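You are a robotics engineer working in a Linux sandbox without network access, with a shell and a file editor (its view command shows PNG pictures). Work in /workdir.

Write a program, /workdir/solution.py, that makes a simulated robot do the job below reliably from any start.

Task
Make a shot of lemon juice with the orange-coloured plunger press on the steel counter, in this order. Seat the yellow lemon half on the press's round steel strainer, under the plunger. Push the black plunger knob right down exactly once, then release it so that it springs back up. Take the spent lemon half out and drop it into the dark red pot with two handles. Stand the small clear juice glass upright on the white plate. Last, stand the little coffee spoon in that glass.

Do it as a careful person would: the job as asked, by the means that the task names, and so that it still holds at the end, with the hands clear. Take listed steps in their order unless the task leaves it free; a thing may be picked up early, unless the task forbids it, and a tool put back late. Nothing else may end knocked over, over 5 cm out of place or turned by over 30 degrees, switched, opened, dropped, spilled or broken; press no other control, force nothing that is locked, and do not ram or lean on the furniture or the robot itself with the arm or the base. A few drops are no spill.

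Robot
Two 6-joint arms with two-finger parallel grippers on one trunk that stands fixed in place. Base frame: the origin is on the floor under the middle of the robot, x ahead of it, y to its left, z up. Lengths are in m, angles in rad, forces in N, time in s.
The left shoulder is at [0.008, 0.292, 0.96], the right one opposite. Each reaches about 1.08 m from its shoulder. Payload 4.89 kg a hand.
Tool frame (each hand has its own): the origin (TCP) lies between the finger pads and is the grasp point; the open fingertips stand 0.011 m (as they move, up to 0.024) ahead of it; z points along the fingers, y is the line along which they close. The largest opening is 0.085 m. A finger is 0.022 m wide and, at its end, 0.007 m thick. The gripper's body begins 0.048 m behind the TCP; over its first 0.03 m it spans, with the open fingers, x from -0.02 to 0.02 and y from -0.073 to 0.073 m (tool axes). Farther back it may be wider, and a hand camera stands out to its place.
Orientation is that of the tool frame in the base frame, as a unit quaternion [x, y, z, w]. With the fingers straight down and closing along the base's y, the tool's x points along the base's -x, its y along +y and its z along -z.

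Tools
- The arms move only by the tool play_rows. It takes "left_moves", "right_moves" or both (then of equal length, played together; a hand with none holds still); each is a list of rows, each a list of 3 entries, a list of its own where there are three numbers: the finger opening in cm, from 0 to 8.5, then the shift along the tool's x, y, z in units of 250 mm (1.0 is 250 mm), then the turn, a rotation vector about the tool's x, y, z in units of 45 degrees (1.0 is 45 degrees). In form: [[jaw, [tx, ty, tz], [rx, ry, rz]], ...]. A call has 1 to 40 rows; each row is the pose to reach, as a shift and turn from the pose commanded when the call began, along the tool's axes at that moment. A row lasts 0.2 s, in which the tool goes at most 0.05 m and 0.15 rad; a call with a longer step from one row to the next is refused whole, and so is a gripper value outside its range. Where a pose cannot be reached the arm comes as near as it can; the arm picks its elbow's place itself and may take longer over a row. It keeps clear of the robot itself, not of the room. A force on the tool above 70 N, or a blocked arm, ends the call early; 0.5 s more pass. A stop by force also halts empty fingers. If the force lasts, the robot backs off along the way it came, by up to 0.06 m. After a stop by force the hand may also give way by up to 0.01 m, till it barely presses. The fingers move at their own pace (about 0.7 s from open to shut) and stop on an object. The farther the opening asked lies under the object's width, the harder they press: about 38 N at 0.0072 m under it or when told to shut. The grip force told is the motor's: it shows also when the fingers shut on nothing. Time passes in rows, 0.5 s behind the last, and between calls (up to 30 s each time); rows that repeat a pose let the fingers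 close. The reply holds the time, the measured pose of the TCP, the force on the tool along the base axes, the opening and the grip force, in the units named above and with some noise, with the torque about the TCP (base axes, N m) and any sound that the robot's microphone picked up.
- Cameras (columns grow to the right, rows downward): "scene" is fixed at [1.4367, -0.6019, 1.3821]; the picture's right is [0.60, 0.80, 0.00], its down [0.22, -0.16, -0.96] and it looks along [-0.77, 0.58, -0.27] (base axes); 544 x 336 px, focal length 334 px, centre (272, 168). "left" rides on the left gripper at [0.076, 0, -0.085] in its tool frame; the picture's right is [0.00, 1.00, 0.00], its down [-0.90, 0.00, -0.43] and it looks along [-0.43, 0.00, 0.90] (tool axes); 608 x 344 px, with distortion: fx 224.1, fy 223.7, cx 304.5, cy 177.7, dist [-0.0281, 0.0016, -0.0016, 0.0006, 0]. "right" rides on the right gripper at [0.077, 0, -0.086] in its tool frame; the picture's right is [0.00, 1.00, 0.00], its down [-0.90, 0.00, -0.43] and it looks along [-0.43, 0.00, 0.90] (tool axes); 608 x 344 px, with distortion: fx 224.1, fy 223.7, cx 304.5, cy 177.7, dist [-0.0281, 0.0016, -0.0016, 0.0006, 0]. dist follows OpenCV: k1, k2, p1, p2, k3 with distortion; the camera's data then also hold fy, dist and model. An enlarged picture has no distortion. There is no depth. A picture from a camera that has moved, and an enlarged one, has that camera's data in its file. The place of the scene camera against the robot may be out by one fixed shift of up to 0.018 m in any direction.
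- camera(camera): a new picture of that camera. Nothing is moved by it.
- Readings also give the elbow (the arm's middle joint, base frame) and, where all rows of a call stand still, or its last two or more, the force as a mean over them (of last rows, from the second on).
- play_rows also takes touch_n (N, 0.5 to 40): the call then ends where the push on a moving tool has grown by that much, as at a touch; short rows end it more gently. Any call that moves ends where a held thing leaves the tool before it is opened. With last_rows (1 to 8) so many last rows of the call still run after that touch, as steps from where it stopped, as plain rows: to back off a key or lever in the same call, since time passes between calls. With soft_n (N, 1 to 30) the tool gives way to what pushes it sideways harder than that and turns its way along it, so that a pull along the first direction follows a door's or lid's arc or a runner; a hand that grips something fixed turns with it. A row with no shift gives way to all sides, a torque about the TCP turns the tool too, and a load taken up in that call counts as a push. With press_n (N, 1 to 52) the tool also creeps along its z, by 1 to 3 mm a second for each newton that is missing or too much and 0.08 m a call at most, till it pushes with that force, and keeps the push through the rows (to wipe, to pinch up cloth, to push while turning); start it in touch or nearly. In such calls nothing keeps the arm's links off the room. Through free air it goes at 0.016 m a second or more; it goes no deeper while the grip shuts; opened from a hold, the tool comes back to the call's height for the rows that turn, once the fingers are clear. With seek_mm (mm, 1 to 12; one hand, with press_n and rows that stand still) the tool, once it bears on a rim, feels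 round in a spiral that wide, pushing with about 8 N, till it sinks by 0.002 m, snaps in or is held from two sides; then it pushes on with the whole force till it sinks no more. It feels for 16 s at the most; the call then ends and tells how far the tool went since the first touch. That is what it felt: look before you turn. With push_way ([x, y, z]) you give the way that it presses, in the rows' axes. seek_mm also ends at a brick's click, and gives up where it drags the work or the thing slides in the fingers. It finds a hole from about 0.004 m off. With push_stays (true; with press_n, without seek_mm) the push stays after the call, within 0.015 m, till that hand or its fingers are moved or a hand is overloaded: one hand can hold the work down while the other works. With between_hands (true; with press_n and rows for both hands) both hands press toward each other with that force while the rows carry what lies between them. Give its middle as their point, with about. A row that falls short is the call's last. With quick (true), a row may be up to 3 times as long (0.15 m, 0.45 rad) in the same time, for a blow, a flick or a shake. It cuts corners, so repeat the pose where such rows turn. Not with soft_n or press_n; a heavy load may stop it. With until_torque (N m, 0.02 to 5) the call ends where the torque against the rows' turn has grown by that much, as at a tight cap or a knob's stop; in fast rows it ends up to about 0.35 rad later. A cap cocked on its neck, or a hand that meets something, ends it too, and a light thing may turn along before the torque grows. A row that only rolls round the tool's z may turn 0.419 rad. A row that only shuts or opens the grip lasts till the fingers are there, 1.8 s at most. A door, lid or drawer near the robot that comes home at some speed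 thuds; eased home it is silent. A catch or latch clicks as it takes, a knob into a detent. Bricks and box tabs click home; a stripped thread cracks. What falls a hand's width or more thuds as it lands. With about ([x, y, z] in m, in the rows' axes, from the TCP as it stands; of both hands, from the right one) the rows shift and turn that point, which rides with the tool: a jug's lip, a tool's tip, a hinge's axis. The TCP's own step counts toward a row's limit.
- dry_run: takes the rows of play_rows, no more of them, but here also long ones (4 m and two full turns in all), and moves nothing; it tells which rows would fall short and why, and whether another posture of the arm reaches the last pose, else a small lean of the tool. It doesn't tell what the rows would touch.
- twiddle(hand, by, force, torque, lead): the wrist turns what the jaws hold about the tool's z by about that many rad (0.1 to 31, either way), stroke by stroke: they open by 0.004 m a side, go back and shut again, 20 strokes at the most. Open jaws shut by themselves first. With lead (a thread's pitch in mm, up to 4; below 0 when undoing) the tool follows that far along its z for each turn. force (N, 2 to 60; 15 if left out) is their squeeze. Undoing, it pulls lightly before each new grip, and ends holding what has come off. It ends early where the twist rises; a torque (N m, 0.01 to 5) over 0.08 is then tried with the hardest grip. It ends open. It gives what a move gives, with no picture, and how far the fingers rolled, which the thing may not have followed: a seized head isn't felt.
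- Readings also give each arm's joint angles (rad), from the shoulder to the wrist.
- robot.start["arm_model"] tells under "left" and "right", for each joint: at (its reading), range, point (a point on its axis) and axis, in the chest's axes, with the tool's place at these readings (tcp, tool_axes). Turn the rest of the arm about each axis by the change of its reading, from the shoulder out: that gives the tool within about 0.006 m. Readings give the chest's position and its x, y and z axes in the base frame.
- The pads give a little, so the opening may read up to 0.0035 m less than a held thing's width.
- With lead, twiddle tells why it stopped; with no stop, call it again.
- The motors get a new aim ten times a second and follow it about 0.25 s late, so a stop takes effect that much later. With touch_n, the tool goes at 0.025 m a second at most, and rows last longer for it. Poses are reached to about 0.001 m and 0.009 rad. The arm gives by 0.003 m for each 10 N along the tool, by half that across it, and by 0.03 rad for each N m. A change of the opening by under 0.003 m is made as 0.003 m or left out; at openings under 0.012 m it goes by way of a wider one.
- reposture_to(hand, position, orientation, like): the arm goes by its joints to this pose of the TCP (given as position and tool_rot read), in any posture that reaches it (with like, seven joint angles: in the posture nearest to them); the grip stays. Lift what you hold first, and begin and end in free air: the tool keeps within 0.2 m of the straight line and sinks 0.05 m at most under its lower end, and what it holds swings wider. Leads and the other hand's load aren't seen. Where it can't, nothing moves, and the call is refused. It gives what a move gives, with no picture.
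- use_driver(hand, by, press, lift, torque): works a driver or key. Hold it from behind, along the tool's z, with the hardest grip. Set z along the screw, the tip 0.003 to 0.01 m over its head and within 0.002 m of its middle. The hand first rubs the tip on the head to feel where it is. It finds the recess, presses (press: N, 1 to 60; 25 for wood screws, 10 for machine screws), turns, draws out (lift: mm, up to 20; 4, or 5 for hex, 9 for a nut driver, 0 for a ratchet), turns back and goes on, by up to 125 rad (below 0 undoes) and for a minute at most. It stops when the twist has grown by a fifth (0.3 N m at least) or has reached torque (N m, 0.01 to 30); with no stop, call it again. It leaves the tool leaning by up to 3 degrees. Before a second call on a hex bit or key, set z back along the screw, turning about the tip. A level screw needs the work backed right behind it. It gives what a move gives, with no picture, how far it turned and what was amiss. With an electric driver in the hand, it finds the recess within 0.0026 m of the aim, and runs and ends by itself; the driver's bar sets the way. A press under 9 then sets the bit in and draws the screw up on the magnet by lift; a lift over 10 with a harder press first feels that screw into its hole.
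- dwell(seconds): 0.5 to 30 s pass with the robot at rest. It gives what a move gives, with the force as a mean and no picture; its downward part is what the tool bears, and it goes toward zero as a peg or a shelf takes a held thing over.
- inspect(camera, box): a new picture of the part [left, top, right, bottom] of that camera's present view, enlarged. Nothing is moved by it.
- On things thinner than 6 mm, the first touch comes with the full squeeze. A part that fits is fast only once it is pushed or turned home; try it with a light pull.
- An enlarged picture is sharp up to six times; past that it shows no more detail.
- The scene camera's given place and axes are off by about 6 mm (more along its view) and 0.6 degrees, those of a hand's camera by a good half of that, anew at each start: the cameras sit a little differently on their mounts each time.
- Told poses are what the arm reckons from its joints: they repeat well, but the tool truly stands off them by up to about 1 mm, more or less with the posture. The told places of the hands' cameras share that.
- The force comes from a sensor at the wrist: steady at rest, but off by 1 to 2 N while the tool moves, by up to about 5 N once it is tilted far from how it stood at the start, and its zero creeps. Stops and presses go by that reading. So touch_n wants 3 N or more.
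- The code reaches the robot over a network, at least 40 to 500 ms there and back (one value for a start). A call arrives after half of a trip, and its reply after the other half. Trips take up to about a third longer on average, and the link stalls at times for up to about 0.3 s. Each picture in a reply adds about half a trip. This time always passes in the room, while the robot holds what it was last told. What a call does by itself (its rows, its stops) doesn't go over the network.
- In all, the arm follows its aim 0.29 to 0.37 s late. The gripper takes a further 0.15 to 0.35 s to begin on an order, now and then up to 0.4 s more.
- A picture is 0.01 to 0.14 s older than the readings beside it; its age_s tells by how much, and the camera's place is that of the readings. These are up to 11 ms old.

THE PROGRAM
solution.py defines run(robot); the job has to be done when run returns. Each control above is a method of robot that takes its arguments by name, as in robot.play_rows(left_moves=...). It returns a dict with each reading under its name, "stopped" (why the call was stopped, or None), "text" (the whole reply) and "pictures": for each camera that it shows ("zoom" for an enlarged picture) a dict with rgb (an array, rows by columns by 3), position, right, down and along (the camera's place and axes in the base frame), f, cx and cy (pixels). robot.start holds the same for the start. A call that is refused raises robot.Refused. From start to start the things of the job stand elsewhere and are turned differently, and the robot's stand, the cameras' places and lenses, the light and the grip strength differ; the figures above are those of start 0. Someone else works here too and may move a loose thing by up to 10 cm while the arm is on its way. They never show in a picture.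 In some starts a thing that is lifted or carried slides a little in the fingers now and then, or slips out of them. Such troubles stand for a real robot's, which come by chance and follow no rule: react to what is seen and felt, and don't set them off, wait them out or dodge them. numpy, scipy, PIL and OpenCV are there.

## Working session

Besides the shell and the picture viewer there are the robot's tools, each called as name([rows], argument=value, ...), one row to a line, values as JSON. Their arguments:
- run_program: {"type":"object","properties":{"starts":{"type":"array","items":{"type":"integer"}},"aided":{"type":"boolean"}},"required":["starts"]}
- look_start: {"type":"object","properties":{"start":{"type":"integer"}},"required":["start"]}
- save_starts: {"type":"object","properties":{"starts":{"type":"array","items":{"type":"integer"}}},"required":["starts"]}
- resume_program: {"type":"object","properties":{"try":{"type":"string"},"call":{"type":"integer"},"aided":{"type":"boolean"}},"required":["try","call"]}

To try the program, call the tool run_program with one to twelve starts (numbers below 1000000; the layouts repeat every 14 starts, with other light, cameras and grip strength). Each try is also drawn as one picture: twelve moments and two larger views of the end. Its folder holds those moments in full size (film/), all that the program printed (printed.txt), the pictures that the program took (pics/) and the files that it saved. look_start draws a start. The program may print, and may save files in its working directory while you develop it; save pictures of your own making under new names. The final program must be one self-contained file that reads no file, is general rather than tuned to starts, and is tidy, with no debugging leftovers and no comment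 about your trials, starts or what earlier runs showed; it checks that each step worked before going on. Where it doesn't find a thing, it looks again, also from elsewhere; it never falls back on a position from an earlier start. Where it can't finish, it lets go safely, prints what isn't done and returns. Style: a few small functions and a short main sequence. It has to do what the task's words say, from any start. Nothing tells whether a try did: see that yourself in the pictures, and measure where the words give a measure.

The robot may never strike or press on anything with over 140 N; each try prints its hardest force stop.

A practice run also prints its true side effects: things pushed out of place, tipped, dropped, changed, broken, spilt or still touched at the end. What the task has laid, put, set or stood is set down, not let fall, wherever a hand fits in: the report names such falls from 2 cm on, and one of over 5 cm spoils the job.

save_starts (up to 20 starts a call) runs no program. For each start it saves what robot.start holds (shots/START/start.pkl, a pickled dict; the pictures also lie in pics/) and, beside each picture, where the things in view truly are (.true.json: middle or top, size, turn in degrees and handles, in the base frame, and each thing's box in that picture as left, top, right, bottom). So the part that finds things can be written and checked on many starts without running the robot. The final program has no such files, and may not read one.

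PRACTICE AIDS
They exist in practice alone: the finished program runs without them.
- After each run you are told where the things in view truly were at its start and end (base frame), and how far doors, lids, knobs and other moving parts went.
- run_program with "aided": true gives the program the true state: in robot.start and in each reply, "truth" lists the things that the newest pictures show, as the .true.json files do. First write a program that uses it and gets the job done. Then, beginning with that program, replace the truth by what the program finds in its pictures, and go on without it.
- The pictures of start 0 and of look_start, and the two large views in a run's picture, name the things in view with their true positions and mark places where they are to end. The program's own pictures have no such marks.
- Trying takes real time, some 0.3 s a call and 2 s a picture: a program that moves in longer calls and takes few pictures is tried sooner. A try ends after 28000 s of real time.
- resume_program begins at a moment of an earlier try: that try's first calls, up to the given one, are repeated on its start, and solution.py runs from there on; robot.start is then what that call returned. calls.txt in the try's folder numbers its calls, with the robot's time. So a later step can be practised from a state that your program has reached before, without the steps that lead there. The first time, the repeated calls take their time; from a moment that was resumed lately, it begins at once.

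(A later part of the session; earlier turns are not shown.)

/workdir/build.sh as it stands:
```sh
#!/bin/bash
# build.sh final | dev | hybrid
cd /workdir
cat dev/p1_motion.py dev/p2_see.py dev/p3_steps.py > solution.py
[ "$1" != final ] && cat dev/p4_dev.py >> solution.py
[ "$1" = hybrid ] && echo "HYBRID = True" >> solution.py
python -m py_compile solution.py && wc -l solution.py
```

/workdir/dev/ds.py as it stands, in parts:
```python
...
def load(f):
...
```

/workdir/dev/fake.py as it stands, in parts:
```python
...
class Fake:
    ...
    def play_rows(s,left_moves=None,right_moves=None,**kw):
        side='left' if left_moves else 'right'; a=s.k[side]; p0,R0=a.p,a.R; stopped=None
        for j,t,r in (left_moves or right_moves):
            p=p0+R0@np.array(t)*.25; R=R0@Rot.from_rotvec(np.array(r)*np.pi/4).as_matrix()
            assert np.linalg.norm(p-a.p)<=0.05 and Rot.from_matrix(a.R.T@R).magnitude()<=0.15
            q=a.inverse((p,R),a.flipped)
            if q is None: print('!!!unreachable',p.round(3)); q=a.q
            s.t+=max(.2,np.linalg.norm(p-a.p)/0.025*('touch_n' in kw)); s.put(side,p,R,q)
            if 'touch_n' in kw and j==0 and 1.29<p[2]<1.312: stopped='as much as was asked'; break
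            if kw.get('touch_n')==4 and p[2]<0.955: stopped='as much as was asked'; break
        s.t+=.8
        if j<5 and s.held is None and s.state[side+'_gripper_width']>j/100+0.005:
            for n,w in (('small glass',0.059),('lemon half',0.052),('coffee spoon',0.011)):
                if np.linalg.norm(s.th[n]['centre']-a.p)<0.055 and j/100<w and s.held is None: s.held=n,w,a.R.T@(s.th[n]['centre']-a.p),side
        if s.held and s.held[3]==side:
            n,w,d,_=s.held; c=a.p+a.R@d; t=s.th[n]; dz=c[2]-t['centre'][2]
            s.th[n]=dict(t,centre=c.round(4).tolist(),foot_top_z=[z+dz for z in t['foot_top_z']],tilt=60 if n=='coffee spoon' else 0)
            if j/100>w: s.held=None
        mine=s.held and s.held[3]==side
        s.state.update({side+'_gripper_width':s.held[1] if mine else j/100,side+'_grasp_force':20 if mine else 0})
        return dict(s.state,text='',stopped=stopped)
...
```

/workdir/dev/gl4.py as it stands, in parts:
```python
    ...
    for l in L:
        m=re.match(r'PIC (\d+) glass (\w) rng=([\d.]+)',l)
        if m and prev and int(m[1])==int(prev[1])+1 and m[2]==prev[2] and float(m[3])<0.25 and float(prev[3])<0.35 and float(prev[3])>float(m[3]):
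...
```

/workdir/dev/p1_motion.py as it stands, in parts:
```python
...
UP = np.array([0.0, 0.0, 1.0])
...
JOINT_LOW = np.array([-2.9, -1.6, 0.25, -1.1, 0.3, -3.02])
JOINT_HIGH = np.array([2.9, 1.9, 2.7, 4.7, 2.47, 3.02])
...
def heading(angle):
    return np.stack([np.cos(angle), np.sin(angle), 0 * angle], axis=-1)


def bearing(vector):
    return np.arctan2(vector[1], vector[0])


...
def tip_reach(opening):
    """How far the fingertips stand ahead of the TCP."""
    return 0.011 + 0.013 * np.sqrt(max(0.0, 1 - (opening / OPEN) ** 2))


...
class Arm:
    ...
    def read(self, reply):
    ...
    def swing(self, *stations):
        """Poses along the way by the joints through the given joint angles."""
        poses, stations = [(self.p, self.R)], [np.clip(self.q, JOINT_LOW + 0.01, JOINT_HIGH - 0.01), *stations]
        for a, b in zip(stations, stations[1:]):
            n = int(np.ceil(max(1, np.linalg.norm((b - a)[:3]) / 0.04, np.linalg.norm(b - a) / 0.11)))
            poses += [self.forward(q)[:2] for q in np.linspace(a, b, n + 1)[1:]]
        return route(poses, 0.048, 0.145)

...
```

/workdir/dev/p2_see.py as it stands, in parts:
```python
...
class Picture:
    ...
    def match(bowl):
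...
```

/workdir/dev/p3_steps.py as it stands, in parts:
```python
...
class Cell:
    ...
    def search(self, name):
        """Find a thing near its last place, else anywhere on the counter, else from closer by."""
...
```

```bash
cd /workdir; python - <<'E'
s=open('dev/p1_motion.py').read()
old="""        poses, stations = [(self.p, self.R)], [np.clip(self.q, JOINT_LOW + 0.01, JOINT_HIGH - 0.01), *stations]
"""
new="""        signs = np.array([1, 1, 1, 1, 1 - 2 * self.flipped, 1])
        poses, stations = [(self.p, self.R)], [signs * np.clip(signs * self.q, JOINT_LOW + 0.01, JOINT_HIGH - 0.01), *stations]
"""
assert old in s
open('dev/p1_motion.py','w').write(s.replace(old,new))
E
cat > check.sh <<'E'
#!/bin/bash
cd /workdir
(python dev/fake.py 0 1 2 3 4 5 6 > /tmp/f1 2>&1 & python dev/fake.py 7 8 9 10 11 12 13 > /tmp/f2 2>&1; wait)
cat /tmp/f1 /tmp/f2 | grep -E "Not done|: |Error|!!!" | cut -c1-300
echo "clean: $(cat /tmp/f1 /tmp/f2 | grep -c -v -E 'Not done|: |Error|!!!') of 14"
E
chmod +x check.sh; ./check.sh; grep -h -E "WRONG|MISSED" runs/024_*/log.txt | cut -c1-150; grep -A12 -h "== push" runs/024_start52/log.txt >/dev/null; for s in 52 57 65 73; do sed -n '/== push/,/== see/p' runs/024_start$s/log.txt | grep -o "F=\[[^]]*\]" | tail -9 | head -4 | tr '\n' ' '; echo; done
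```

```text
clean: 14 of 14
F=[ 5.5  0.3 51. ] F=[ 5.6 -0.8 57.7] F=[ 3.4 -1.5 60.5] F=[ 4.7 -0.8 63.9] 
F=[ 2.5 -3.3 45.4] F=[ 1.5 -2.5 53.6] F=[ 1.8 -4.3 59.9] F=[ 1.4 -2.3 62.5] 
F=[-0.6 -1.8 53.1] F=[-0.7 -3.9 58.5] F=[-1.3 -2.1 62.3] F=[-3.1 -3.6 62.5] 
F=[ 6.6 -0.2 53.9] F=[ 4.8 -1.5 58.5] F=[ 3.7 -0.9 61.9] F=[ 2.9 -3.4 63.2] 
```

```bash
cd /workdir; ./build.sh dev
```

```text
1108 solution.py
```

run_program(starts=[66,67,68,69,70,71,74,75,76,78,79,86], aided=true)

```text
start 66: the program ran to its end; ended at 469 s after 241 calls; force stops 0; side effects: none; picture: runs/025_start66/film.png
truly, at the start (base frame, m): lemon half middle [1.022, -0.218, 0.902], turned 9.0 degrees; citrus press strainer top [0.93, -0.01, 1.034], turned 90.0 degrees; citrus press plunger middle [0.93, -0.01, 1.193], slid to -0.0 (shut 0.0, open 0.086); enamel pot middle [0.866, 0.32, 0.94], turned -103.0 degrees; small glass middle [0.93, -0.01, 0.942], turned -90.0 degrees; serving platter middle [0.982, -0.225, 0.894], turned 9.0 degrees; coffee spoon middle [0.894, -0.507, 0.885], turned 38.0 degrees
truly, at the end (base frame, m): lemon half middle [0.896, 0.313, 0.895], turned 37.0 degrees; citrus press strainer top [0.93, -0.01, 1.034], turned 90.0 degrees; citrus press plunger middle [0.93, -0.01, 1.193], slid to -0.0 (shut 0.0, open 0.086); enamel pot middle [0.866, 0.32, 0.94], turned -103.0 degrees; small glass middle [0.969, -0.221, 0.939], turned -118.0 degrees; serving platter middle [0.982, -0.225, 0.894], turned 9.0 degrees; coffee spoon middle [0.975, -0.219, 0.95], turned -154.0 degrees
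truly, parts that move: citrus press plunger slides from 0 (shut) to 86 (open) mm: -0 at the start, -0 to 73.4 on the way, -0 at the end; napkin drawer slides from 0 (shut) to 400 (open) mm: 0 at the start, 0 to 0 on the way, 0 at the end; brava sauce pump head slides from 0 (shut) to 30 (open) mm: -0 at the start, -0 to -0 on the way, -0 at the end; alioli pump head slides from 0 (shut) to 30 (open) mm: -0 at the start, -0 to -0 on the way, -0 at the end; roll drawer slides from 0 (shut) to 400 (open) mm: 0 at the start, 0 to 0 on the way, 0 at the end; toaster browning dial turns from 0 (shut) to 250 (open) degrees: 100 at the start, 100 to 100 on the way, 100 at the end; toaster lever slides from 0 (shut) to 76 (open) mm: -0 at the start, -0 to -0 on the way, -0 at the end; toaster cancel button slides from 0 (shut) to 2 (open) mm: -0 at the start, -0 to -0 on the way, -0 at the end
stand the spoon in the glass: the spoon is not in the fingers

start 67: the program ran to its end; ended at 482 s after 243 calls; force stops 0; side effects: none; picture: runs/025_start67/film.png
truly, at the start (base frame, m): lemon half middle [0.696, -0.289, 0.902], turned 8.0 degrees; citrus press strainer top [0.78, 0.04, 1.034], turned 90.0 degrees; citrus press plunger middle [0.78, 0.04, 1.193], slid to -0.0 (shut 0.0, open 0.086); enamel pot middle [0.742, 0.428, 0.94], turned -82.0 degrees; small glass middle [0.797, 0.076, 0.942], turned -149.0 degrees; serving platter middle [0.656, -0.295, 0.894], turned 8.0 degrees; coffee spoon middle [0.585, -0.48, 0.884], turned 1.0 degrees
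truly, at the end (base frame, m): lemon half middle [0.774, 0.428, 0.895], turned 70.0 degrees; citrus press strainer top [0.78, 0.04, 1.034], turned 90.0 degrees; citrus press plunger middle [0.78, 0.04, 1.193], slid to -0.0 (shut 0.0, open 0.086); enamel pot middle [0.742, 0.428, 0.94], turned -82.0 degrees; small glass middle [0.658, -0.297, 0.939], turned -178.0 degrees; serving platter middle [0.656, -0.295, 0.894], turned 8.0 degrees; coffee spoon middle [0.662, -0.303, 0.951], turned 151.0 degrees
truly, parts that move: citrus press plunger slides from 0 (shut) to 86 (open) mm: -0 at the start, -0 to 73.3 on the way, -0 at the end; napkin drawer slides from 0 (shut) to 400 (open) mm: 0 at the start, 0 to 0 on the way, 0 at the end; brava sauce pump head slides from 0 (shut) to 30 (open) mm: -0 at the start, -0 to -0 on the way, -0 at the end; alioli pump head slides from 0 (shut) to 30 (open) mm: -0 at the start, -0 to -0 on the way, -0 at the end; dish cupboard left door turns from 0 (shut) to 105 (open) degrees: 0 at the start, 0 to 0 on the way, 0 at the end; roll drawer slides from 0 (shut) to 400 (open) mm: 0 at the start, 0 to 0 on the way, 0 at the end

start 68: the program ran to its end; ended at 887 s after 359 calls; force stops 0; side effects: none; picture: runs/025_start68/film.png
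truly, at the start (base frame, m): lemon half middle [0.84, -0.114, 0.902], turned 82.0 degrees; citrus press strainer top [0.93, 0.09, 1.034], turned 90.0 degrees; citrus press plunger middle [0.93, 0.09, 1.193], slid to -0.0 (shut 0.0, open 0.086); enamel pot middle [0.957, 0.464, 0.94], turned -159.0 degrees; small glass middle [0.891, 0.097, 0.942], turned -109.0 degrees; serving platter middle [0.834, -0.154, 0.894], turned 82.0 degrees; coffee spoon middle [0.95, -0.474, 0.885], turned 89.0 degrees
truly, at the end (base frame, m): lemon half middle [0.973, 0.468, 0.893], turned 93.0 degrees; citrus press strainer top [0.93, 0.09, 1.034], turned 90.0 degrees; citrus press plunger middle [0.93, 0.09, 1.193], slid to -0.0 (shut 0.0, open 0.086); enamel pot middle [0.957, 0.464, 0.94], turned -159.0 degrees; small glass middle [0.819, -0.154, 0.939], turned -141.0 degrees; serving platter middle [0.834, -0.154, 0.894], turned 82.0 degrees; coffee spoon middle [0.826, -0.156, 0.951], turned -172.0 degrees
truly, parts that move: citrus press plunger slides from 0 (shut) to 86 (open) mm: -0 at the start, -0 to 76.6 on the way, -0 at the end; napkin drawer slides from 0 (shut) to 400 (open) mm: 0 at the start, 0 to 0 on the way, 0 at the end; brava sauce pump head slides from 0 (shut) to 30 (open) mm: -0 at the start, -0 to -0 on the way, -0 at the end; alioli pump head slides from 0 (shut) to 30 (open) mm: -0 at the start, -0 to -0 on the way, -0 at the end; roll drawer slides from 0 (shut) to 400 (open) mm: 0 at the start, 0 to 0 on the way, 0 at the end; toaster cancel button slides from 0 (shut) to 2 (open) mm: -0 at the start, -0 to -0 on the way, -0 at the end; toaster browning dial turns from 0 (shut) to 250 (open) degrees: 100 at the start, 100 to 100 on the way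, 100 at the end; toaster lever slides from 0 (shut) to 76 (open) mm: -0 at the start, -0 to -0 on the way, -0 at the end
drop the lemon into the pot: stopped in row 1 (left hand): the held thing left the tool
stand the spoon in the glass: the spoon is not in the fingers
stand the spoon in the glass: stopped in row 5 (right hand): the held thing left the tool

start 69: the program ran to its end; ended at 658 s after 285 calls; force stops 0; side effects: none; picture: runs/025_start69/film.png
truly, at the start (base frame, m): lemon half middle [0.806, -0.121, 0.902], turned -162.0 degrees; citrus press strainer top [0.93, 0.09, 1.034], turned 90.0 degrees; citrus press plunger middle [0.93, 0.09, 1.193], slid to -0.0 (shut 0.0, open 0.086); enamel pot middle [0.956, 0.396, 0.94], turned 1.0 degrees; small glass middle [0.896, 0.075, 0.942], turned 98.0 degrees; serving platter middle [0.844, -0.109, 0.894], turned -162.0 degrees; coffee spoon middle [0.901, -0.381, 0.885], turned -116.0 degrees
truly, at the end (base frame, m): lemon half middle [0.983, 0.385, 0.893], turned -130.0 degrees; citrus press strainer top [0.93, 0.09, 1.034], turned 90.0 degrees; citrus press plunger middle [0.93, 0.09, 1.193], slid to -0.0 (shut 0.0, open 0.086); enamel pot middle [0.956, 0.396, 0.94], turned 1.0 degrees; small glass middle [0.835, -0.106, 0.939], turned 101.0 degrees; serving platter middle [0.844, -0.109, 0.894], turned -162.0 degrees; coffee spoon middle [0.841, -0.105, 0.95], turned -170.0 degrees
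truly, parts that move: citrus press plunger slides from 0 (shut) to 86 (open) mm: -0 at the start, -0 to 76.8 on the way, -0 at the end; napkin drawer slides from 0 (shut) to 400 (open) mm: 0 at the start, 0 to 0 on the way, 0 at the end; brava sauce pump head slides from 0 (shut) to 30 (open) mm: -0 at the start, -0 to -0 on the way, -0 at the end; roll drawer slides from 0 (shut) to 400 (open) mm: 0 at the start, 0 to 0 on the way, 0 at the end; alioli pump head slides from 0 (shut) to 30 (open) mm: -0 at the start, -0 to -0 on the way, -0 at the end; toaster browning dial turns from 0 (shut) to 250 (open) degrees: 100 at the start, 100 to 100 on the way, 100 at the end; toaster cancel button slides from 0 (shut) to 2 (open) mm: -0 at the start, -0 to -0 on the way, -0 at the end
put the glass under the spout: the glass has been moved
stand the spoon in the glass: stopped in row 4 (right hand): the held thing left the tool

start 70: the program ran to its end; ended at 502 s after 233 calls; force stops 0; side effects: none; picture: runs/025_start70/film.png
truly, at the start (base frame, m): lemon half middle [0.744, -0.207, 0.902], turned -83.0 degrees; citrus press strainer top [0.88, 0.04, 1.034], turned 90.0 degrees; citrus press plunger middle [0.88, 0.04, 1.193], slid to -0.0 (shut 0.0, open 0.086); enamel pot middle [0.774, 0.434, 0.94], turned -40.0 degrees; small glass middle [0.923, 0.05, 0.942], turned -157.0 degrees; serving platter middle [0.739, -0.167, 0.894], turned -83.0 degrees; coffee spoon middle [0.716, -0.408, 0.885], turned 66.0 degrees
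truly, at the end (base frame, m): citrus press strainer top [0.88, 0.04, 1.034], turned 90.0 degrees; citrus press plunger middle [0.88, 0.04, 1.193], slid to -0.0 (shut 0.0, open 0.086); enamel pot middle [0.774, 0.434, 0.94], turned -40.0 degrees; small glass middle [0.743, -0.175, 0.939], turned -178.0 degrees; serving platter middle [0.739, -0.167, 0.894], turned -83.0 degrees; coffee spoon middle [0.748, -0.174, 0.951], turned 176.0 degrees; heat lamp switch middle [0.869, 0.35, 1.432], turned to -30.0 degrees (shut -30.0, open 30.0)
truly, parts that move: citrus press plunger slides from 0 (shut) to 86 (open) mm: -0 at the start, -0 to 77 on the way, -0 at the end; napkin drawer slides from 0 (shut) to 400 (open) mm: 0 at the start, 0 to 0 on the way, 0 at the end; brava sauce pump head slides from 0 (shut) to 30 (open) mm: -0 at the start, -0 to -0 on the way, -0 at the end; dish cupboard left door turns from 0 (shut) to 105 (open) degrees: 0 at the start, 0 to 0 on the way, 0 at the end; roll drawer slides from 0 (shut) to 400 (open) mm: 0 at the start, 0 to 0 on the way, 0 at the end; toaster browning dial turns from 0 (shut) to 250 (open) degrees: 100 at the start, 100 to 100 on the way, 100 at the end; alioli pump head slides from 0 (shut) to 30 (open) mm: -0 at the start, -0 to -0 on the way, -0 at the end; heat lamp switch turns from -30 (shut) to 30 (open) degrees: -30 at the start, -30 to -30 on the way, -30 at the end

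start 71: the program ran to its end; ended at 481 s after 250 calls; force stops 0; side effects: none; picture: runs/025_start71/film.png
truly, at the start (base frame, m): lemon half middle [0.759, -0.177, 0.902], turned -158.0 degrees; citrus press strainer top [0.78, 0.04, 1.034], turned 90.0 degrees; citrus press plunger middle [0.78, 0.04, 1.193], slid to -0.0 (shut 0.0, open 0.086); enamel pot middle [0.698, 0.429, 0.94], turned 82.0 degrees; small glass middle [0.78, 0.04, 0.942], turned -90.0 degrees; serving platter middle [0.796, -0.162, 0.894], turned -158.0 degrees; coffee spoon middle [0.721, -0.457, 0.885], turned 160.0 degrees
truly, at the end (base frame, m): citrus press strainer top [0.78, 0.04, 1.034], turned 90.0 degrees; citrus press plunger middle [0.78, 0.04, 1.193], slid to -0.0 (shut 0.0, open 0.086); enamel pot middle [0.698, 0.429, 0.94], turned 82.0 degrees; small glass middle [0.791, -0.162, 0.939], turned -93.0 degrees; serving platter middle [0.796, -0.162, 0.894], turned -158.0 degrees; coffee spoon middle [0.797, -0.163, 0.95], turned -171.0 degrees; heat lamp switch middle [0.769, 0.35, 1.432], turned to -30.0 degrees (shut -30.0, open 30.0)
truly, parts that move: citrus press plunger slides from 0 (shut) to 86 (open) mm: -0 at the start, -0 to 75.1 on the way, -0 at the end; napkin drawer slides from 0 (shut) to 400 (open) mm: 0 at the start, 0 to 0 on the way, 0 at the end; alioli pump head slides from 0 (shut) to 30 (open) mm: -0 at the start, -0 to -0 on the way, -0 at the end; brava sauce pump head slides from 0 (shut) to 30 (open) mm: -0 at the start, -0 to -0 on the way, -0 at the end; roll drawer slides from 0 (shut) to 400 (open) mm: 0 at the start, 0 to 0 on the way, 0 at the end; toaster browning dial turns from 0 (shut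) to 250 (open) degrees: 100 at the start, 100 to 100 on the way, 100 at the end; toaster lever slides from 0 (shut) to 76 (open) mm: -0 at the start, -0 to -0 on the way, -0 at the end; toaster cancel button slides from 0 (shut) to 2 (open) mm: -0 at the start, -0 to -0 on the way, -0 at the end
stand the spoon in the glass: stopped in row 6 (right hand): the held thing left the tool

start 74: the program ran to its end; ended at 468 s after 261 calls; force stops 0; side effects: none; picture: runs/025_start74/film.png
truly, at the start (base frame, m): lemon half middle [0.711, -0.045, 0.902], turned 117.0 degrees; citrus press strainer top [0.83, 0.19, 1.034], turned 90.0 degrees; citrus press plunger middle [0.83, 0.19, 1.193], slid to -0.0 (shut 0.0, open 0.086); enamel pot middle [0.771, 0.507, 0.94], turned -55.0 degrees; small glass middle [0.787, 0.182, 0.942], turned -18.0 degrees; serving platter middle [0.729, -0.081, 0.894], turned 117.0 degrees; coffee spoon middle [0.776, -0.296, 0.885], turned 32.0 degrees
truly, at the end (base frame, m): lemon half middle [0.802, 0.526, 0.898], turned 157.0 degrees; citrus press strainer top [0.83, 0.19, 1.034], turned 90.0 degrees; citrus press plunger middle [0.83, 0.19, 1.193], slid to -0.0 (shut 0.0, open 0.086); enamel pot middle [0.771, 0.507, 0.94], turned -55.0 degrees; small glass middle [0.732, -0.077, 0.939], turned -39.0 degrees; serving platter middle [0.729, -0.081, 0.894], turned 117.0 degrees; coffee spoon middle [0.768, -0.08, 0.894], turned -102.0 degrees
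truly, parts that move: citrus press plunger slides from 0 (shut) to 86 (open) mm: -0 at the start, -0 to 74.8 on the way, -0 at the end; napkin drawer slides from 0 (shut) to 400 (open) mm: 0 at the start, 0 to 0 on the way, 0 at the end; dish cupboard left door turns from 0 (shut) to 105 (open) degrees: 0 at the start, 0 to 0 on the way, 0 at the end; brava sauce pump head slides from 0 (shut) to 30 (open) mm: -0 at the start, -0 to -0 on the way, -0 at the end; roll drawer slides from 0 (shut) to 400 (open) mm: 0 at the start, 0 to 0 on the way, 0 at the end; toaster browning dial turns from 0 (shut) to 250 (open) degrees: 100 at the start, 100 to 100 on the way, 100 at the end; toaster lever slides from 0 (shut) to 76 (open) mm: -0 at the start, -0 to -0 on the way, -0 at the end
stand the spoon in the glass: stopped in row 12 (right hand): the held thing left the tool
stand the spoon in the glass: there is no clear way to reach it
stand the spoon in the glass: there is no clear way to reach it
stand the spoon in the glass: there is no clear way to reach it
stand the spoon in the glass: there is no clear way to reach it
Not done: stand the spoon in the glass

start 75: the program ran to its end; ended at 459 s after 240 calls; force stops 0; side effects: none; picture: runs/025_start75/film.png
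truly, at the start (base frame, m): lemon half middle [0.645, -0.24, 0.902], turned 168.0 degrees; citrus press strainer top [0.78, -0.06, 1.034], turned 90.0 degrees; citrus press plunger middle [0.78, -0.06, 1.193], slid to -0.0 (shut 0.0, open 0.086); enamel pot middle [0.686, 0.296, 0.94], turned -161.0 degrees; small glass middle [0.797, -0.025, 0.942], turned -26.0 degrees; serving platter middle [0.684, -0.248, 0.894], turned 168.0 degrees; coffee spoon middle [0.633, -0.498, 0.885], turned -159.0 degrees
truly, at the end (base frame, m): lemon half middle [0.716, 0.3, 0.894], turned -163.0 degrees; citrus press strainer top [0.78, -0.06, 1.034], turned 90.0 degrees; citrus press plunger middle [0.78, -0.06, 1.193], slid to -0.0 (shut 0.0, open 0.086); enamel pot middle [0.686, 0.296, 0.94], turned -161.0 degrees; small glass middle [0.686, -0.252, 0.939], turned -26.0 degrees; serving platter middle [0.684, -0.248, 0.894], turned 168.0 degrees; coffee spoon middle [0.692, -0.25, 0.951], turned -174.0 degrees
truly, parts that move: citrus press plunger slides from 0 (shut) to 86 (open) mm: -0 at the start, -0 to 75.1 on the way, -0 at the end; brava sauce pump head slides from 0 (shut) to 30 (open) mm: -0 at the start, -0 to -0 on the way, -0 at the end; alioli pump head slides from 0 (shut) to 30 (open) mm: -0 at the start, -0 to -0 on the way, -0 at the end; napkin drawer slides from 0 (shut) to 400 (open) mm: 0 at the start, 0 to 0 on the way, 0 at the end; roll drawer slides from 0 (shut) to 400 (open) mm: 0 at the start, 0 to 0 on the way, 0 at the end; toaster browning dial turns from 0 (shut) to 250 (open) degrees: 100 at the start, 100 to 100 on the way, 100 at the end; dish cupboard left door turns from 0 (shut) to 105 (open) degrees: 0 at the start, 0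 to 0 on the way, 0 at the end

start 76: the program ran to its end; ended at 541 s after 251 calls; force stops 0; side effects: none; picture: runs/025_start76/film.png
truly, at the start (base frame, m): lemon half middle [0.881, -0.372, 0.902], turned 22.0 degrees; citrus press strainer top [0.93, -0.11, 1.034], turned 90.0 degrees; citrus press plunger middle [0.93, -0.11, 1.193], slid to -0.0 (shut 0.0, open 0.086); enamel pot middle [0.894, 0.209, 0.94], turned 175.0 degrees; small glass middle [0.946, -0.076, 0.942], turned 37.0 degrees; serving platter middle [0.844, -0.388, 0.894], turned 22.0 degrees; coffee spoon middle [0.833, -0.577, 0.885], turned -180.0 degrees
truly, at the end (base frame, m): lemon half middle [0.947, -0.108, 1.047], turned 41.0 degrees; citrus press strainer top [0.93, -0.11, 1.034], turned 90.0 degrees; citrus press plunger middle [0.93, -0.11, 1.193], slid to -0.0 (shut 0.0, open 0.086); enamel pot middle [0.894, 0.209, 0.94], turned 175.0 degrees; small glass middle [0.934, -0.108, 0.942], turned 37.0 degrees; serving platter middle [0.844, -0.388, 0.894], turned 22.0 degrees; coffee spoon middle [0.833, -0.577, 0.885], turned -180.0 degrees
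truly, parts that move: citrus press plunger slides from 0 (shut) to 86 (open) mm: -0 at the start, -0 to 77.7 on the way, -0 at the end; napkin drawer slides from 0 (shut) to 400 (open) mm: 0 at the start, 0 to 0 on the way, 0 at the end; brava sauce pump head slides from 0 (shut) to 30 (open) mm: -0 at the start, -0 to -0 on the way, -0 at the end; alioli pump head slides from 0 (shut) to 30 (open) mm: -0 at the start, -0 to -0 on the way, -0 at the end
drop the lemon into the pot: stopped in row 3 (left hand): the held thing left the tool
drop the lemon into the pot: stopped in row 3 (left hand): the held thing left the tool
drop the lemon into the pot: stopped in row 3 (left hand): the held thing left the tool
drop the lemon into the pot: stopped in row 3 (left hand): the held thing left the tool
drop the lemon into the pot: stopped in row 2 (left hand): the held thing left the tool
Not done: drop the lemon into the pot
Not done: stand the glass on the plate
Not done: stand the spoon in the glass

start 78: the program ran to its end; ended at 518 s after 239 calls; force stops 0; side effects: none; picture: runs/025_start78/film.png
truly, at the start (base frame, m): lemon half middle [0.864, -0.049, 0.902], turned 79.0 degrees; citrus press strainer top [0.98, 0.09, 1.034], turned 90.0 degrees; citrus press plunger middle [0.98, 0.09, 1.193], slid to -0.0 (shut 0.0, open 0.086); enamel pot middle [0.898, 0.327, 0.94], turned 34.0 degrees; small glass middle [0.933, 0.098, 0.942], turned 11.0 degrees; serving platter middle [0.856, -0.088, 0.894], turned 79.0 degrees; coffee spoon middle [0.846, -0.351, 0.885], turned -83.0 degrees
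truly, at the end (base frame, m): lemon half middle [0.922, 0.332, 0.898], turned 79.0 degrees; citrus press strainer top [0.98, 0.09, 1.034], turned 90.0 degrees; citrus press plunger middle [0.98, 0.09, 1.193], slid to -0.0 (shut 0.0, open 0.086); enamel pot middle [0.898, 0.327, 0.94], turned 34.0 degrees; small glass middle [0.85, -0.087, 0.939], turned -3.0 degrees; serving platter middle [0.856, -0.088, 0.894], turned 78.0 degrees; coffee spoon middle [0.853, -0.081, 0.951], turned -136.0 degrees
truly, parts that move: citrus press plunger slides from 0 (shut) to 86 (open) mm: -0 at the start, -0 to 73.7 on the way, -0 at the end; napkin drawer slides from 0 (shut) to 400 (open) mm: 0 at the start, 0 to 0 on the way, 0 at the end; brava sauce pump head slides from 0 (shut) to 30 (open) mm: -0 at the start, -0 to -0 on the way, -0 at the end; roll drawer slides from 0 (shut) to 400 (open) mm: 0 at the start, 0 to 0 on the way, 0 at the end; dish cupboard left door turns from 0 (shut) to 105 (open) degrees: 0 at the start, 0 to 0 on the way, 0 at the end

start 79: the program ran to its end; ended at 409 s after 227 calls; force stops 0; side effects: none; picture: runs/025_start79/film.png
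truly, at the start (base frame, m): lemon half middle [0.896, -0.185, 0.902], turned -102.0 degrees; citrus press strainer top [0.83, 0.04, 1.034], turned 90.0 degrees; citrus press plunger middle [0.83, 0.04, 1.193], slid to -0.0 (shut 0.0, open 0.086); enamel pot middle [0.738, 0.29, 0.94], turned 166.0 degrees; small glass middle [0.83, 0.04, 0.942], turned -90.0 degrees; serving platter middle [0.904, -0.146, 0.894], turned -102.0 degrees; coffee spoon middle [0.793, -0.361, 0.885], turned -58.0 degrees
truly, at the end (base frame, m): citrus press strainer top [0.83, 0.04, 1.034], turned 90.0 degrees; citrus press plunger middle [0.83, 0.04, 1.193], slid to -0.0 (shut 0.0, open 0.086); enamel pot middle [0.738, 0.29, 0.94], turned 166.0 degrees; small glass middle [0.898, -0.152, 0.939], turned -83.0 degrees; serving platter middle [0.904, -0.146, 0.894], turned -102.0 degrees; coffee spoon middle [0.902, -0.148, 0.951], turned -143.0 degrees; heat lamp switch middle [0.819, 0.35, 1.432], turned to -30.0 degrees (shut -30.0, open 30.0)
truly, parts that move: citrus press plunger slides from 0 (shut) to 86 (open) mm: -0 at the start, -0 to 77.4 on the way, -0 at the end; napkin drawer slides from 0 (shut) to 400 (open) mm: 0 at the start, 0 to 0 on the way, 0 at the end; alioli pump head slides from 0 (shut) to 30 (open) mm: -0 at the start, -0 to -0 on the way, -0 at the end; brava sauce pump head slides from 0 (shut) to 30 (open) mm: -0 at the start, -0 to -0 on the way, -0 at the end; roll drawer slides from 0 (shut) to 400 (open) mm: 0 at the start, 0 to 0 on the way, 0 at the end; dish cupboard left door turns from 0 (shut) to 105 (open) degrees: 0 at the start, 0 to 0 on the way, 0 at the end; heat lamp switch turns from -30 (shut) to 30 (open) degrees: -30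 at the start, -30 to -30 on the way, -30 at the end

start 86: the program ran to its end; ended at 619 s after 301 calls; force stops 0; side effects: none; picture: runs/025_start86/film.png
truly, at the start (base frame, m): lemon half middle [0.759, -0.28, 0.902], turned -166.0 degrees; citrus press strainer top [0.88, -0.06, 1.034], turned 90.0 degrees; citrus press plunger middle [0.88, -0.06, 1.193], slid to -0.0 (shut 0.0, open 0.086); enamel pot middle [0.976, 0.323, 0.94], turned -74.0 degrees; small glass middle [0.902, -0.028, 0.942], turned 121.0 degrees; serving platter middle [0.798, -0.27, 0.894], turned -166.0 degrees; coffee spoon middle [0.875, -0.478, 0.885], turned 114.0 degrees
truly, at the end (base frame, m): lemon half middle [1.003, 0.314, 0.893], turned -114.0 degrees; citrus press strainer top [0.88, -0.06, 1.034], turned 90.0 degrees; citrus press plunger middle [0.88, -0.06, 1.193], slid to -0.0 (shut 0.0, open 0.086); enamel pot middle [0.976, 0.323, 0.94], turned -74.0 degrees; small glass middle [0.795, -0.268, 0.939], turned 122.0 degrees; serving platter middle [0.798, -0.27, 0.894], turned -166.0 degrees; coffee spoon middle [0.801, -0.269, 0.95], turned 176.0 degrees
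truly, parts that move: citrus press plunger slides from 0 (shut) to 86 (open) mm: -0 at the start, -0 to 76.1 on the way, -0 at the end; brava sauce pump head slides from 0 (shut) to 30 (open) mm: -0 at the start, -0 to -0 on the way, -0 at the end; napkin drawer slides from 0 (shut) to 400 (open) mm: 0 at the start, 0 to 0 on the way, 0 at the end; roll drawer slides from 0 (shut) to 400 (open) mm: 0 at the start, 0 to 0 on the way, 0 at the end; alioli pump head slides from 0 (shut) to 30 (open) mm: -0 at the start, -0 to -0 on the way, -0 at the end; toaster browning dial turns from 0 (shut) to 250 (open) degrees: 100 at the start, 100 to 100 on the way, 100 at the end; toaster lever slides from 0 (shut) to 76 (open) mm: -0 at the start, -0 to -0 on the way, -0 at the end
stand the glass on the plate: the way is not clear
stand the glass on the plate: the way is not clear
```

```bash
cd /workdir; grep -H -E "WRONG|MISSED" runs/025_*/log.txt | sed 's/runs.025_//; s/.log.txt//' | cut -c1-150; echo; sed -n '/== drop/,$p' runs/025_start76/log.txt | grep -E "plan|lemon l|g=[1-9][0-9]*\.|touch|stopped" | cut -c1-175 | head -70
```

```text
start68:PIC 71 spoon r rng=0.74 score=0.95 at=[ 0.953 -0.437  0.88   1.524] err=[ 1.9 -3.4  0. ]  MISSED
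start86:PIC 17 glass r rng=0.34 score=1.56 at=[ 0.924 -0.028  0.892] err=[22.4 -0.2  0. ]  WRONG
start86:PIC 59 glass r rng=0.19 score=2.50 at=[0.757 0.019 0.88 ] err=[-125.4   78.5  -12. ]  WRONG
start86:PIC 63 glass r rng=0.79 score=0.89 at=[ 0.886 -0.057  0.892] err=[3.7 1.6 0. ]  MISSED
start86:PIC 66 glass r rng=0.74 score=0.89 at=[ 0.808 -0.056  0.892] err=[-73.8   2.8   0. ]  MISSED
start86:PIC 69 glass l rng=0.38 score=2.18 at=[0.665 0.014 0.88 ] err=  WRONG
start86:PIC 71 glass r rng=0.18 score=1.75 at=[ 0.572 -0.11   0.88 ] err=  WRONG
start86:PIC 81 glass r rng=0.25 score=1.73 at=[ 0.894 -0.057  0.892] err=[12.2  1.7  0. ]  WRONG

plan left False [-10  10] gaps 0.011 0.072
PIC 51 lemon l rng=0.22 score=2.49 at=[ 0.927 -0.108  1.034] err=[-6.5  1.3  1. ]  
  t=299.5 l p=[ 0.9133 -0.105   1.071 ] err=[-0.5  0.3 -1. ] F=[-2.1 -2.2 -1.4] w=0.0744 g=0.2 {'touch_n': 6}  
  t=301.6 l p=[ 0.9179 -0.1056  1.0567] err=[0.2 0.4 0.7] F=[-1.7 -2.8 -1.3] w=0.0744 g=0.0 {'touch_n': 3}  
  t=303.9 l p=[ 0.9173 -0.1054  1.0582] err=[-0.6  0.2  1.5] F=[-2.2 -2.7  1.7] w=0.0453 g=25.5   
  t=305.2 l p=[ 0.9148 -0.1063  1.0695] err=[ 1.  -1.  -2.5] F=[-1.7 -2.5 -1.7] w=0.0201 g=0.1  stopped in row 3 (left hand): the held thing left the tool; the commanded pose 
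  t=312.9 l p=[ 0.831  -0.0914  1.1309] err=[ 0.5  0.2 -0.5] F=[-1.8 -3.  -1.7] w=0.0852 g=0.1 {'touch_n': 10}  
plan left False [-10  10] gaps 0.015 0.074
PIC 56 lemon l rng=0.23 score=2.49 at=[ 0.932 -0.108  1.034] err=[-5.5  1.3  1. ]  
  t=353.9 l p=[ 0.9185 -0.1048  1.0724] err=[-0.3  0.5  0.4] F=[-2.1 -2.9 -1.4] w=0.0744 g=0.1 {'touch_n': 6}  
  t=356.0 l p=[ 0.9225 -0.1062  1.0565] err=[-0.2 -0.2  0.5] F=[-1.5 -2.6 -1.2] w=0.0741 g=0.1 {'touch_n': 3}  
  t=358.3 l p=[ 0.922  -0.1059  1.0577] err=[-0.5  0.3  1.2] F=[-2.4 -2.6  1.7] w=0.0459 g=25.7   
  t=359.7 l p=[ 0.9195 -0.1059  1.0692] err=[ 0.7 -0.6 -2.8] F=[-0.9 -2.7 -1.7] w=0.0195 g=0.0  stopped in row 3 (left hand): the held thing left the tool; the commanded pose 
  t=367.6 l p=[ 0.8351 -0.0906  1.1313] err=[0.  0.5 0.4] F=[-1.4 -3.1 -1.9] w=0.0852 g=0.0 {'touch_n': 10}  
plan left False [-10  10] gaps 0.012 0.072
PIC 61 lemon l rng=0.22 score=2.48 at=[ 0.935 -0.108  1.034] err=[-6.5  1.3  1. ]  
  t=406.3 l p=[ 0.9216 -0.1054  1.0718] err=[-0.2 -0.1 -0.2] F=[-2.2 -3.1 -1.6] w=0.0741 g=0.0 {'touch_n': 6}  
  t=408.4 l p=[ 0.9253 -0.1067  1.0567] err=[-0.4 -0.7  0.7] F=[-1.9 -2.7 -1.1] w=0.0741 g=0.0 {'touch_n': 3}  
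  t=410.7 l p=[ 0.9248 -0.1067  1.0584] err=[-0.5  0.   1.7] F=[-2.3 -2.5  1.3] w=0.0447 g=25.7   
  t=412.2 l p=[ 0.9221 -0.1049  1.0693] err=[ 0.3  0.4 -2.7] F=[-1.7 -3.3 -1.6] w=0.0204 g=0.2  stopped in row 3 (left hand): the held thing left the tool; the commanded pose 
  t=420.2 l p=[ 0.8385 -0.09    1.1315] err=[ 0.3  0.  -0.3] F=[-1.3 -3.2 -1.4] w=0.0852 g=0.0 {'touch_n': 10}  
plan left False [-40 -20] gaps 0.011 0.043
PIC 66 lemon l rng=0.23 score=2.41 at=[ 0.943 -0.107  1.034] err=[-1.5  2.   1. ]  
  t=457.4 l p=[ 0.9328 -0.098   1.0718] err=[-0.   0.1 -0.2] F=[-2.7 -2.  -2. ] w=0.0744 g=0.0 {'touch_n': 6}  
  t=459.6 l p=[ 0.9352 -0.1009  1.0589] err=[-0.7 -0.3  2.9] F=[-2.2 -2.8 -0.7] w=0.0744 g=0.2 {'touch_n': 3} stopped in row 6 (left hand): the force on the tool changed by as
  t=464.6 l p=[ 0.9359 -0.1008  1.0568] err=[ 0.  -0.2  0.8] F=[-3.4 -2.5 -0.4] w=0.0624 g=0.1 {'touch_n': 3}  
  t=466.8 l p=[ 0.9356 -0.1002  1.056 ] err=[-0.3  0.6 -0.8] F=[-2.  -1.9  0.2] w=0.0492 g=25.8   
  t=468.1 l p=[ 0.9328 -0.0986  1.0718] err=[-0.  -0.5 -0.2] F=[-1.9 -2.5 -2.6] w=0.0201 g=0.2  stopped in row 3 (left hand): the held thing left the tool; the commanded pose 
  t=476.0 l p=[ 0.8676 -0.0434  1.1334] err=[ 0.1  0.  -0.1] F=[-1.6 -2.7 -2.2] w=0.0852 g=0.1 {'touch_n': 10}  
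plan left False [-40 -20] gaps 0.011 0.042
PIC 71 lemon l rng=0.22 score=2.28 at=[ 0.945 -0.107  1.034] err=[-1.5  2.   1. ]  
  t=510.7 l p=[ 0.9348 -0.0977  1.0724] err=[-0.   0.4  0.4] F=[-1.4 -2.8 -2. ] w=0.0744 g=0.1 {'touch_n': 6}  
  t=513.0 l p=[ 0.9372 -0.1006  1.0587] err=[-0.7  0.   2.7] F=[-0.8 -3.1 -0.2] w=0.0744 g=0.5 {'touch_n': 3} stopped in row 6 (left hand): the force on the tool changed by as
  t=517.8 l p=[ 0.9374 -0.1013  1.0589] err=[-0.5 -0.7  2.9] F=[-2.3 -3.  -1.6] w=0.0621 g=0.1 {'touch_n': 3} stopped in row 3 (left hand): the force on the tool changed by as
  t=520.1 l p=[ 0.9376 -0.0999  1.0606] err=[0.2 1.4 1.7] F=[-2.1 -2.7  0.5] w=0.0435 g=26.0   
  t=521.4 l p=[ 0.9353 -0.0991  1.0703] err=[ 0.5 -1.  -1.7] F=[-1.4 -2.7 -1.5] w=0.0195 g=0.1  stopped in row 2 (left hand): the held thing left the tool; the commanded pose 
  t=529.2 l p=[ 0.8696 -0.0437  1.132 ] err=[-0.2  0.3 -0.1] F=[-1.  -3.2 -1.9] w=0.0852 g=0.1 {'touch_n': 10}  
```

```bash
cd /workdir; cat > dev/lem.py <<'E'
import sys,glob,re; sys.path.insert(0,'dev')
from ev import *
rows=[]
for log in sorted(glob.glob('runs/02[1245]_*/log.txt')+[f for a in sys.argv[1:] for f in glob.glob(a)]):
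    L=open(log).read().split('\n'); step=None
    for i,l in enumerate(L):
        if l.startswith('=='): step=l[3:7]
        m=re.match(r'PIC (\d+) lemon (\w) rng=([\d.]+)',l)
        if m and float(m[3])<0.3 and step in('drop','seat'):
            nxt=[]
            for x in L[i+1:]:
                if not x.startswith('  t='): break
                nxt.append(x)
            g=[k for k,x in enumerate(nxt[:9]) if float(re.search(r'g=([-\d.]+)',x)[1])>8]
            if not g: continue
            d=load(log.replace('log.txt',f'{int(m[1]):03d}_lemon.pkl')); t=d['truth']['lemon half']; c=np.array(t['centre']); R=d['R']
            k=g[0]
            while k+1<len(nxt) and np.linalg.norm(np.fromstring(re.search(r'p=\[(.*?)\]',nxt[k+1])[1],sep=' ')-np.fromstring(re.search(r'p=\[(.*?)\]',nxt[k])[1],sep=' '))<0.003: k+=1
            x=nxt[k]; p=np.fromstring(re.search(r'p=\[(.*?)\]',x)[1],sep=' '); w=float(re.search(r'w=([\d.]+)',x)[1]); sq=float(re.search(r'g=([\d.]+)',x)[1])
            tip=p+R@[-0.011,0,tip_reach(w)]; a=heading(bearing(R[:,2])); lost=[j-k for j,y in enumerate(nxt) if 'left the tool' in y]
            w2=float(re.search(r'w=([\d.]+)',nxt[k+1])[1])
            rows.append((step,round((tip-c)@a*1000,1),round((tip-c)@np.cross(UP,a)*1000,1),round((tip[2]-t['foot_top_z'][0])*1000,1),round((t['foot_top_z'][1]-t['foot_top_z'][0])*1000),round(w*1000,1),round(w2*1000,1),sq,'LOST%d'%lost[0] if lost else '',log[5:16].replace('_start','/'),t.get('tilt','')))
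print('step past-middle lateral tip-height lemon-height width width-after squeeze')
for r in sorted(rows,key=lambda r:(r[0],r[1])):
    if r[0]=='drop' or r[8]: print(*r)
S=np.array([r[1:8] for r in rows if r[0]=='seat']); print('seat',len(S),np.percentile(S,[0,50,100],axis=0).round(1).tolist())
E
python dev/lem.py
```

```text
step past-middle lateral tip-height lemon-height width width-after squeeze
drop -4.3 1.7 6.6 27 46.5 46.5 20.8  024/52 0
drop -4.1 -0.9 4.6 27 44.7 20.4 25.7 LOST1 025/76 0
drop -3.8 0.6 4.5 27 45.3 20.1 25.5 LOST1 025/76 0
drop -3.2 0.1 4.0 27 45.9 19.5 25.7 LOST1 025/76 0
drop -2.5 2.0 4.9 27 47.6 47.3 34.1  025/67 0
drop -2.4 0.8 1.4 27 48.8 48.8 25.6  021/34 0
drop -2.1 -1.2 2.2 27 45.2 44.4 35.6  021/35 0
drop -1.9 -1.4 2.7 27 45.5 45.3 32.6  024/73 0
drop -1.8 1.9 7.6 27 49.1 19.9 20.8 LOST1 022/44 0
drop -1.7 1.7 5.2 26 50.4 50.4 20.4  025/71 0
drop -1.5 2.0 7.4 27 44.3 44.3 34.5  024/65 0
drop -1.2 -0.5 1.8 27 46.5 45.8 38.8  025/74 0
drop -0.7 2.2 7.8 27 47.5 47.5 26.6  021/38 0
drop -0.6 1.5 7.2 27 44.8 44.0 34.2  022/40 0
drop -0.5 0.3 2.4 27 46.7 46.7 37.4  021/39 0
drop -0.3 0.4 5.6 27 50.4 50.4 23.7  021/32 0
drop -0.0 1.5 5.6 27 50.2 50.2 25.7  021/33 0
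drop 0.0 -0.3 2.7 27 46.0 45.6 39.7  025/78 0
drop 0.1 0.8 2.5 27 49.2 20.1 25.8 LOST1 025/76 0
drop 0.3 0.9 6.8 27 43.5 19.5 26.0 LOST1 025/76 0
drop 0.5 -1.3 4.9 27 49.7 49.7 32.1  021/29 0
drop 0.5 -0.9 1.9 27 42.8 40.5 42.5 LOST2 022/45 0
drop 0.6 0.5 4.5 27 50.8 50.8 30.7  021/36 0
drop 0.6 2.6 7.8 27 48.0 48.0 23.8  021/37 0
drop 0.6 2.7 6.1 27 50.8 50.8 21.3 LOST3 022/44 0
drop 0.7 1.5 7.1 27 45.0 44.0 38.0  022/48 0
drop 1.0 -1.7 4.9 27 51.1 51.1 23.9  022/47 0
drop 1.1 0.8 1.8 27 43.6 43.6 36.7  021/30 0
drop 1.1 -0.4 5.7 27 49.5 49.5 30.7  022/46 0
drop 1.1 -1.5 5.7 27 47.2 47.2 32.5  025/75 0
drop 1.3 -2.3 1.6 27 41.4 39.6 40.4  022/42 0
drop 1.3 1.0 7.0 27 45.6 44.4 34.5  025/70 0
drop 1.4 -0.0 8.1 26 42.9 40.0 30.5  025/69 0
drop 1.5 1.5 5.2 27 51.7 51.7 21.1  022/44 0
drop 1.7 1.6 4.2 27 38.4 36.9 42.4  021/31 0
drop 1.8 0.7 4.1 27 50.4 50.4 29.5 LOST2 021/36 0
drop 1.9 0.0 5.2 27 50.0 50.0 31.8  025/66 0
drop 2.5 -0.8 5.5 27 52.5 52.5 19.8  024/57 0
drop 2.7 1.8 7.5 27 48.0 36.1 23.0 LOST1 021/37 0
drop 2.7 0.2 5.5 27 38.5 37.4 40.7 LOST3 022/41 0
drop 3.3 1.3 6.0 27 46.8 46.4 39.2  022/43 0
drop 3.3 0.4 6.2 27 45.6 44.8 37.5 LOST2 025/68 0
drop 3.3 -0.4 6.3 27 45.6 45.6 37.2  025/68 0
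drop 3.4 2.8 2.1 27 46.8 46.4 34.8  025/79 0
drop 3.6 0.1 6.5 27 46.7 46.0 33.8  025/86 0
drop 3.9 1.0 2.9 27 50.0 50.0 30.1  022/51 0
drop 4.0 1.9 3.1 27 44.4 43.7 33.1  021/28 0
drop 4.0 2.2 3.6 27 43.2 42.0 36.7  022/49 0
drop 4.6 0.5 5.8 27 48.3 48.3 32.0  022/50 0
drop 5.1 2.8 2.4 27 37.2 36.7 42.7  022/45 0
seat 1.9 2.0 0.0 27 50.4 50.4 18.6 LOST2 021/28 0
seat 3.3 0.1 0.4 27 52.1 43.7 19.5 LOST1 024/52 0
seat 42 [[0.2, -2.7, -0.3, 27.0, 49.6, 43.7, 17.3], [3.3, -0.2, 0.4, 27.0, 51.6, 51.6, 20.2], [5.6, 4.2, 1.2, 27.0, 52.9, 52.5, 23.9]]
```

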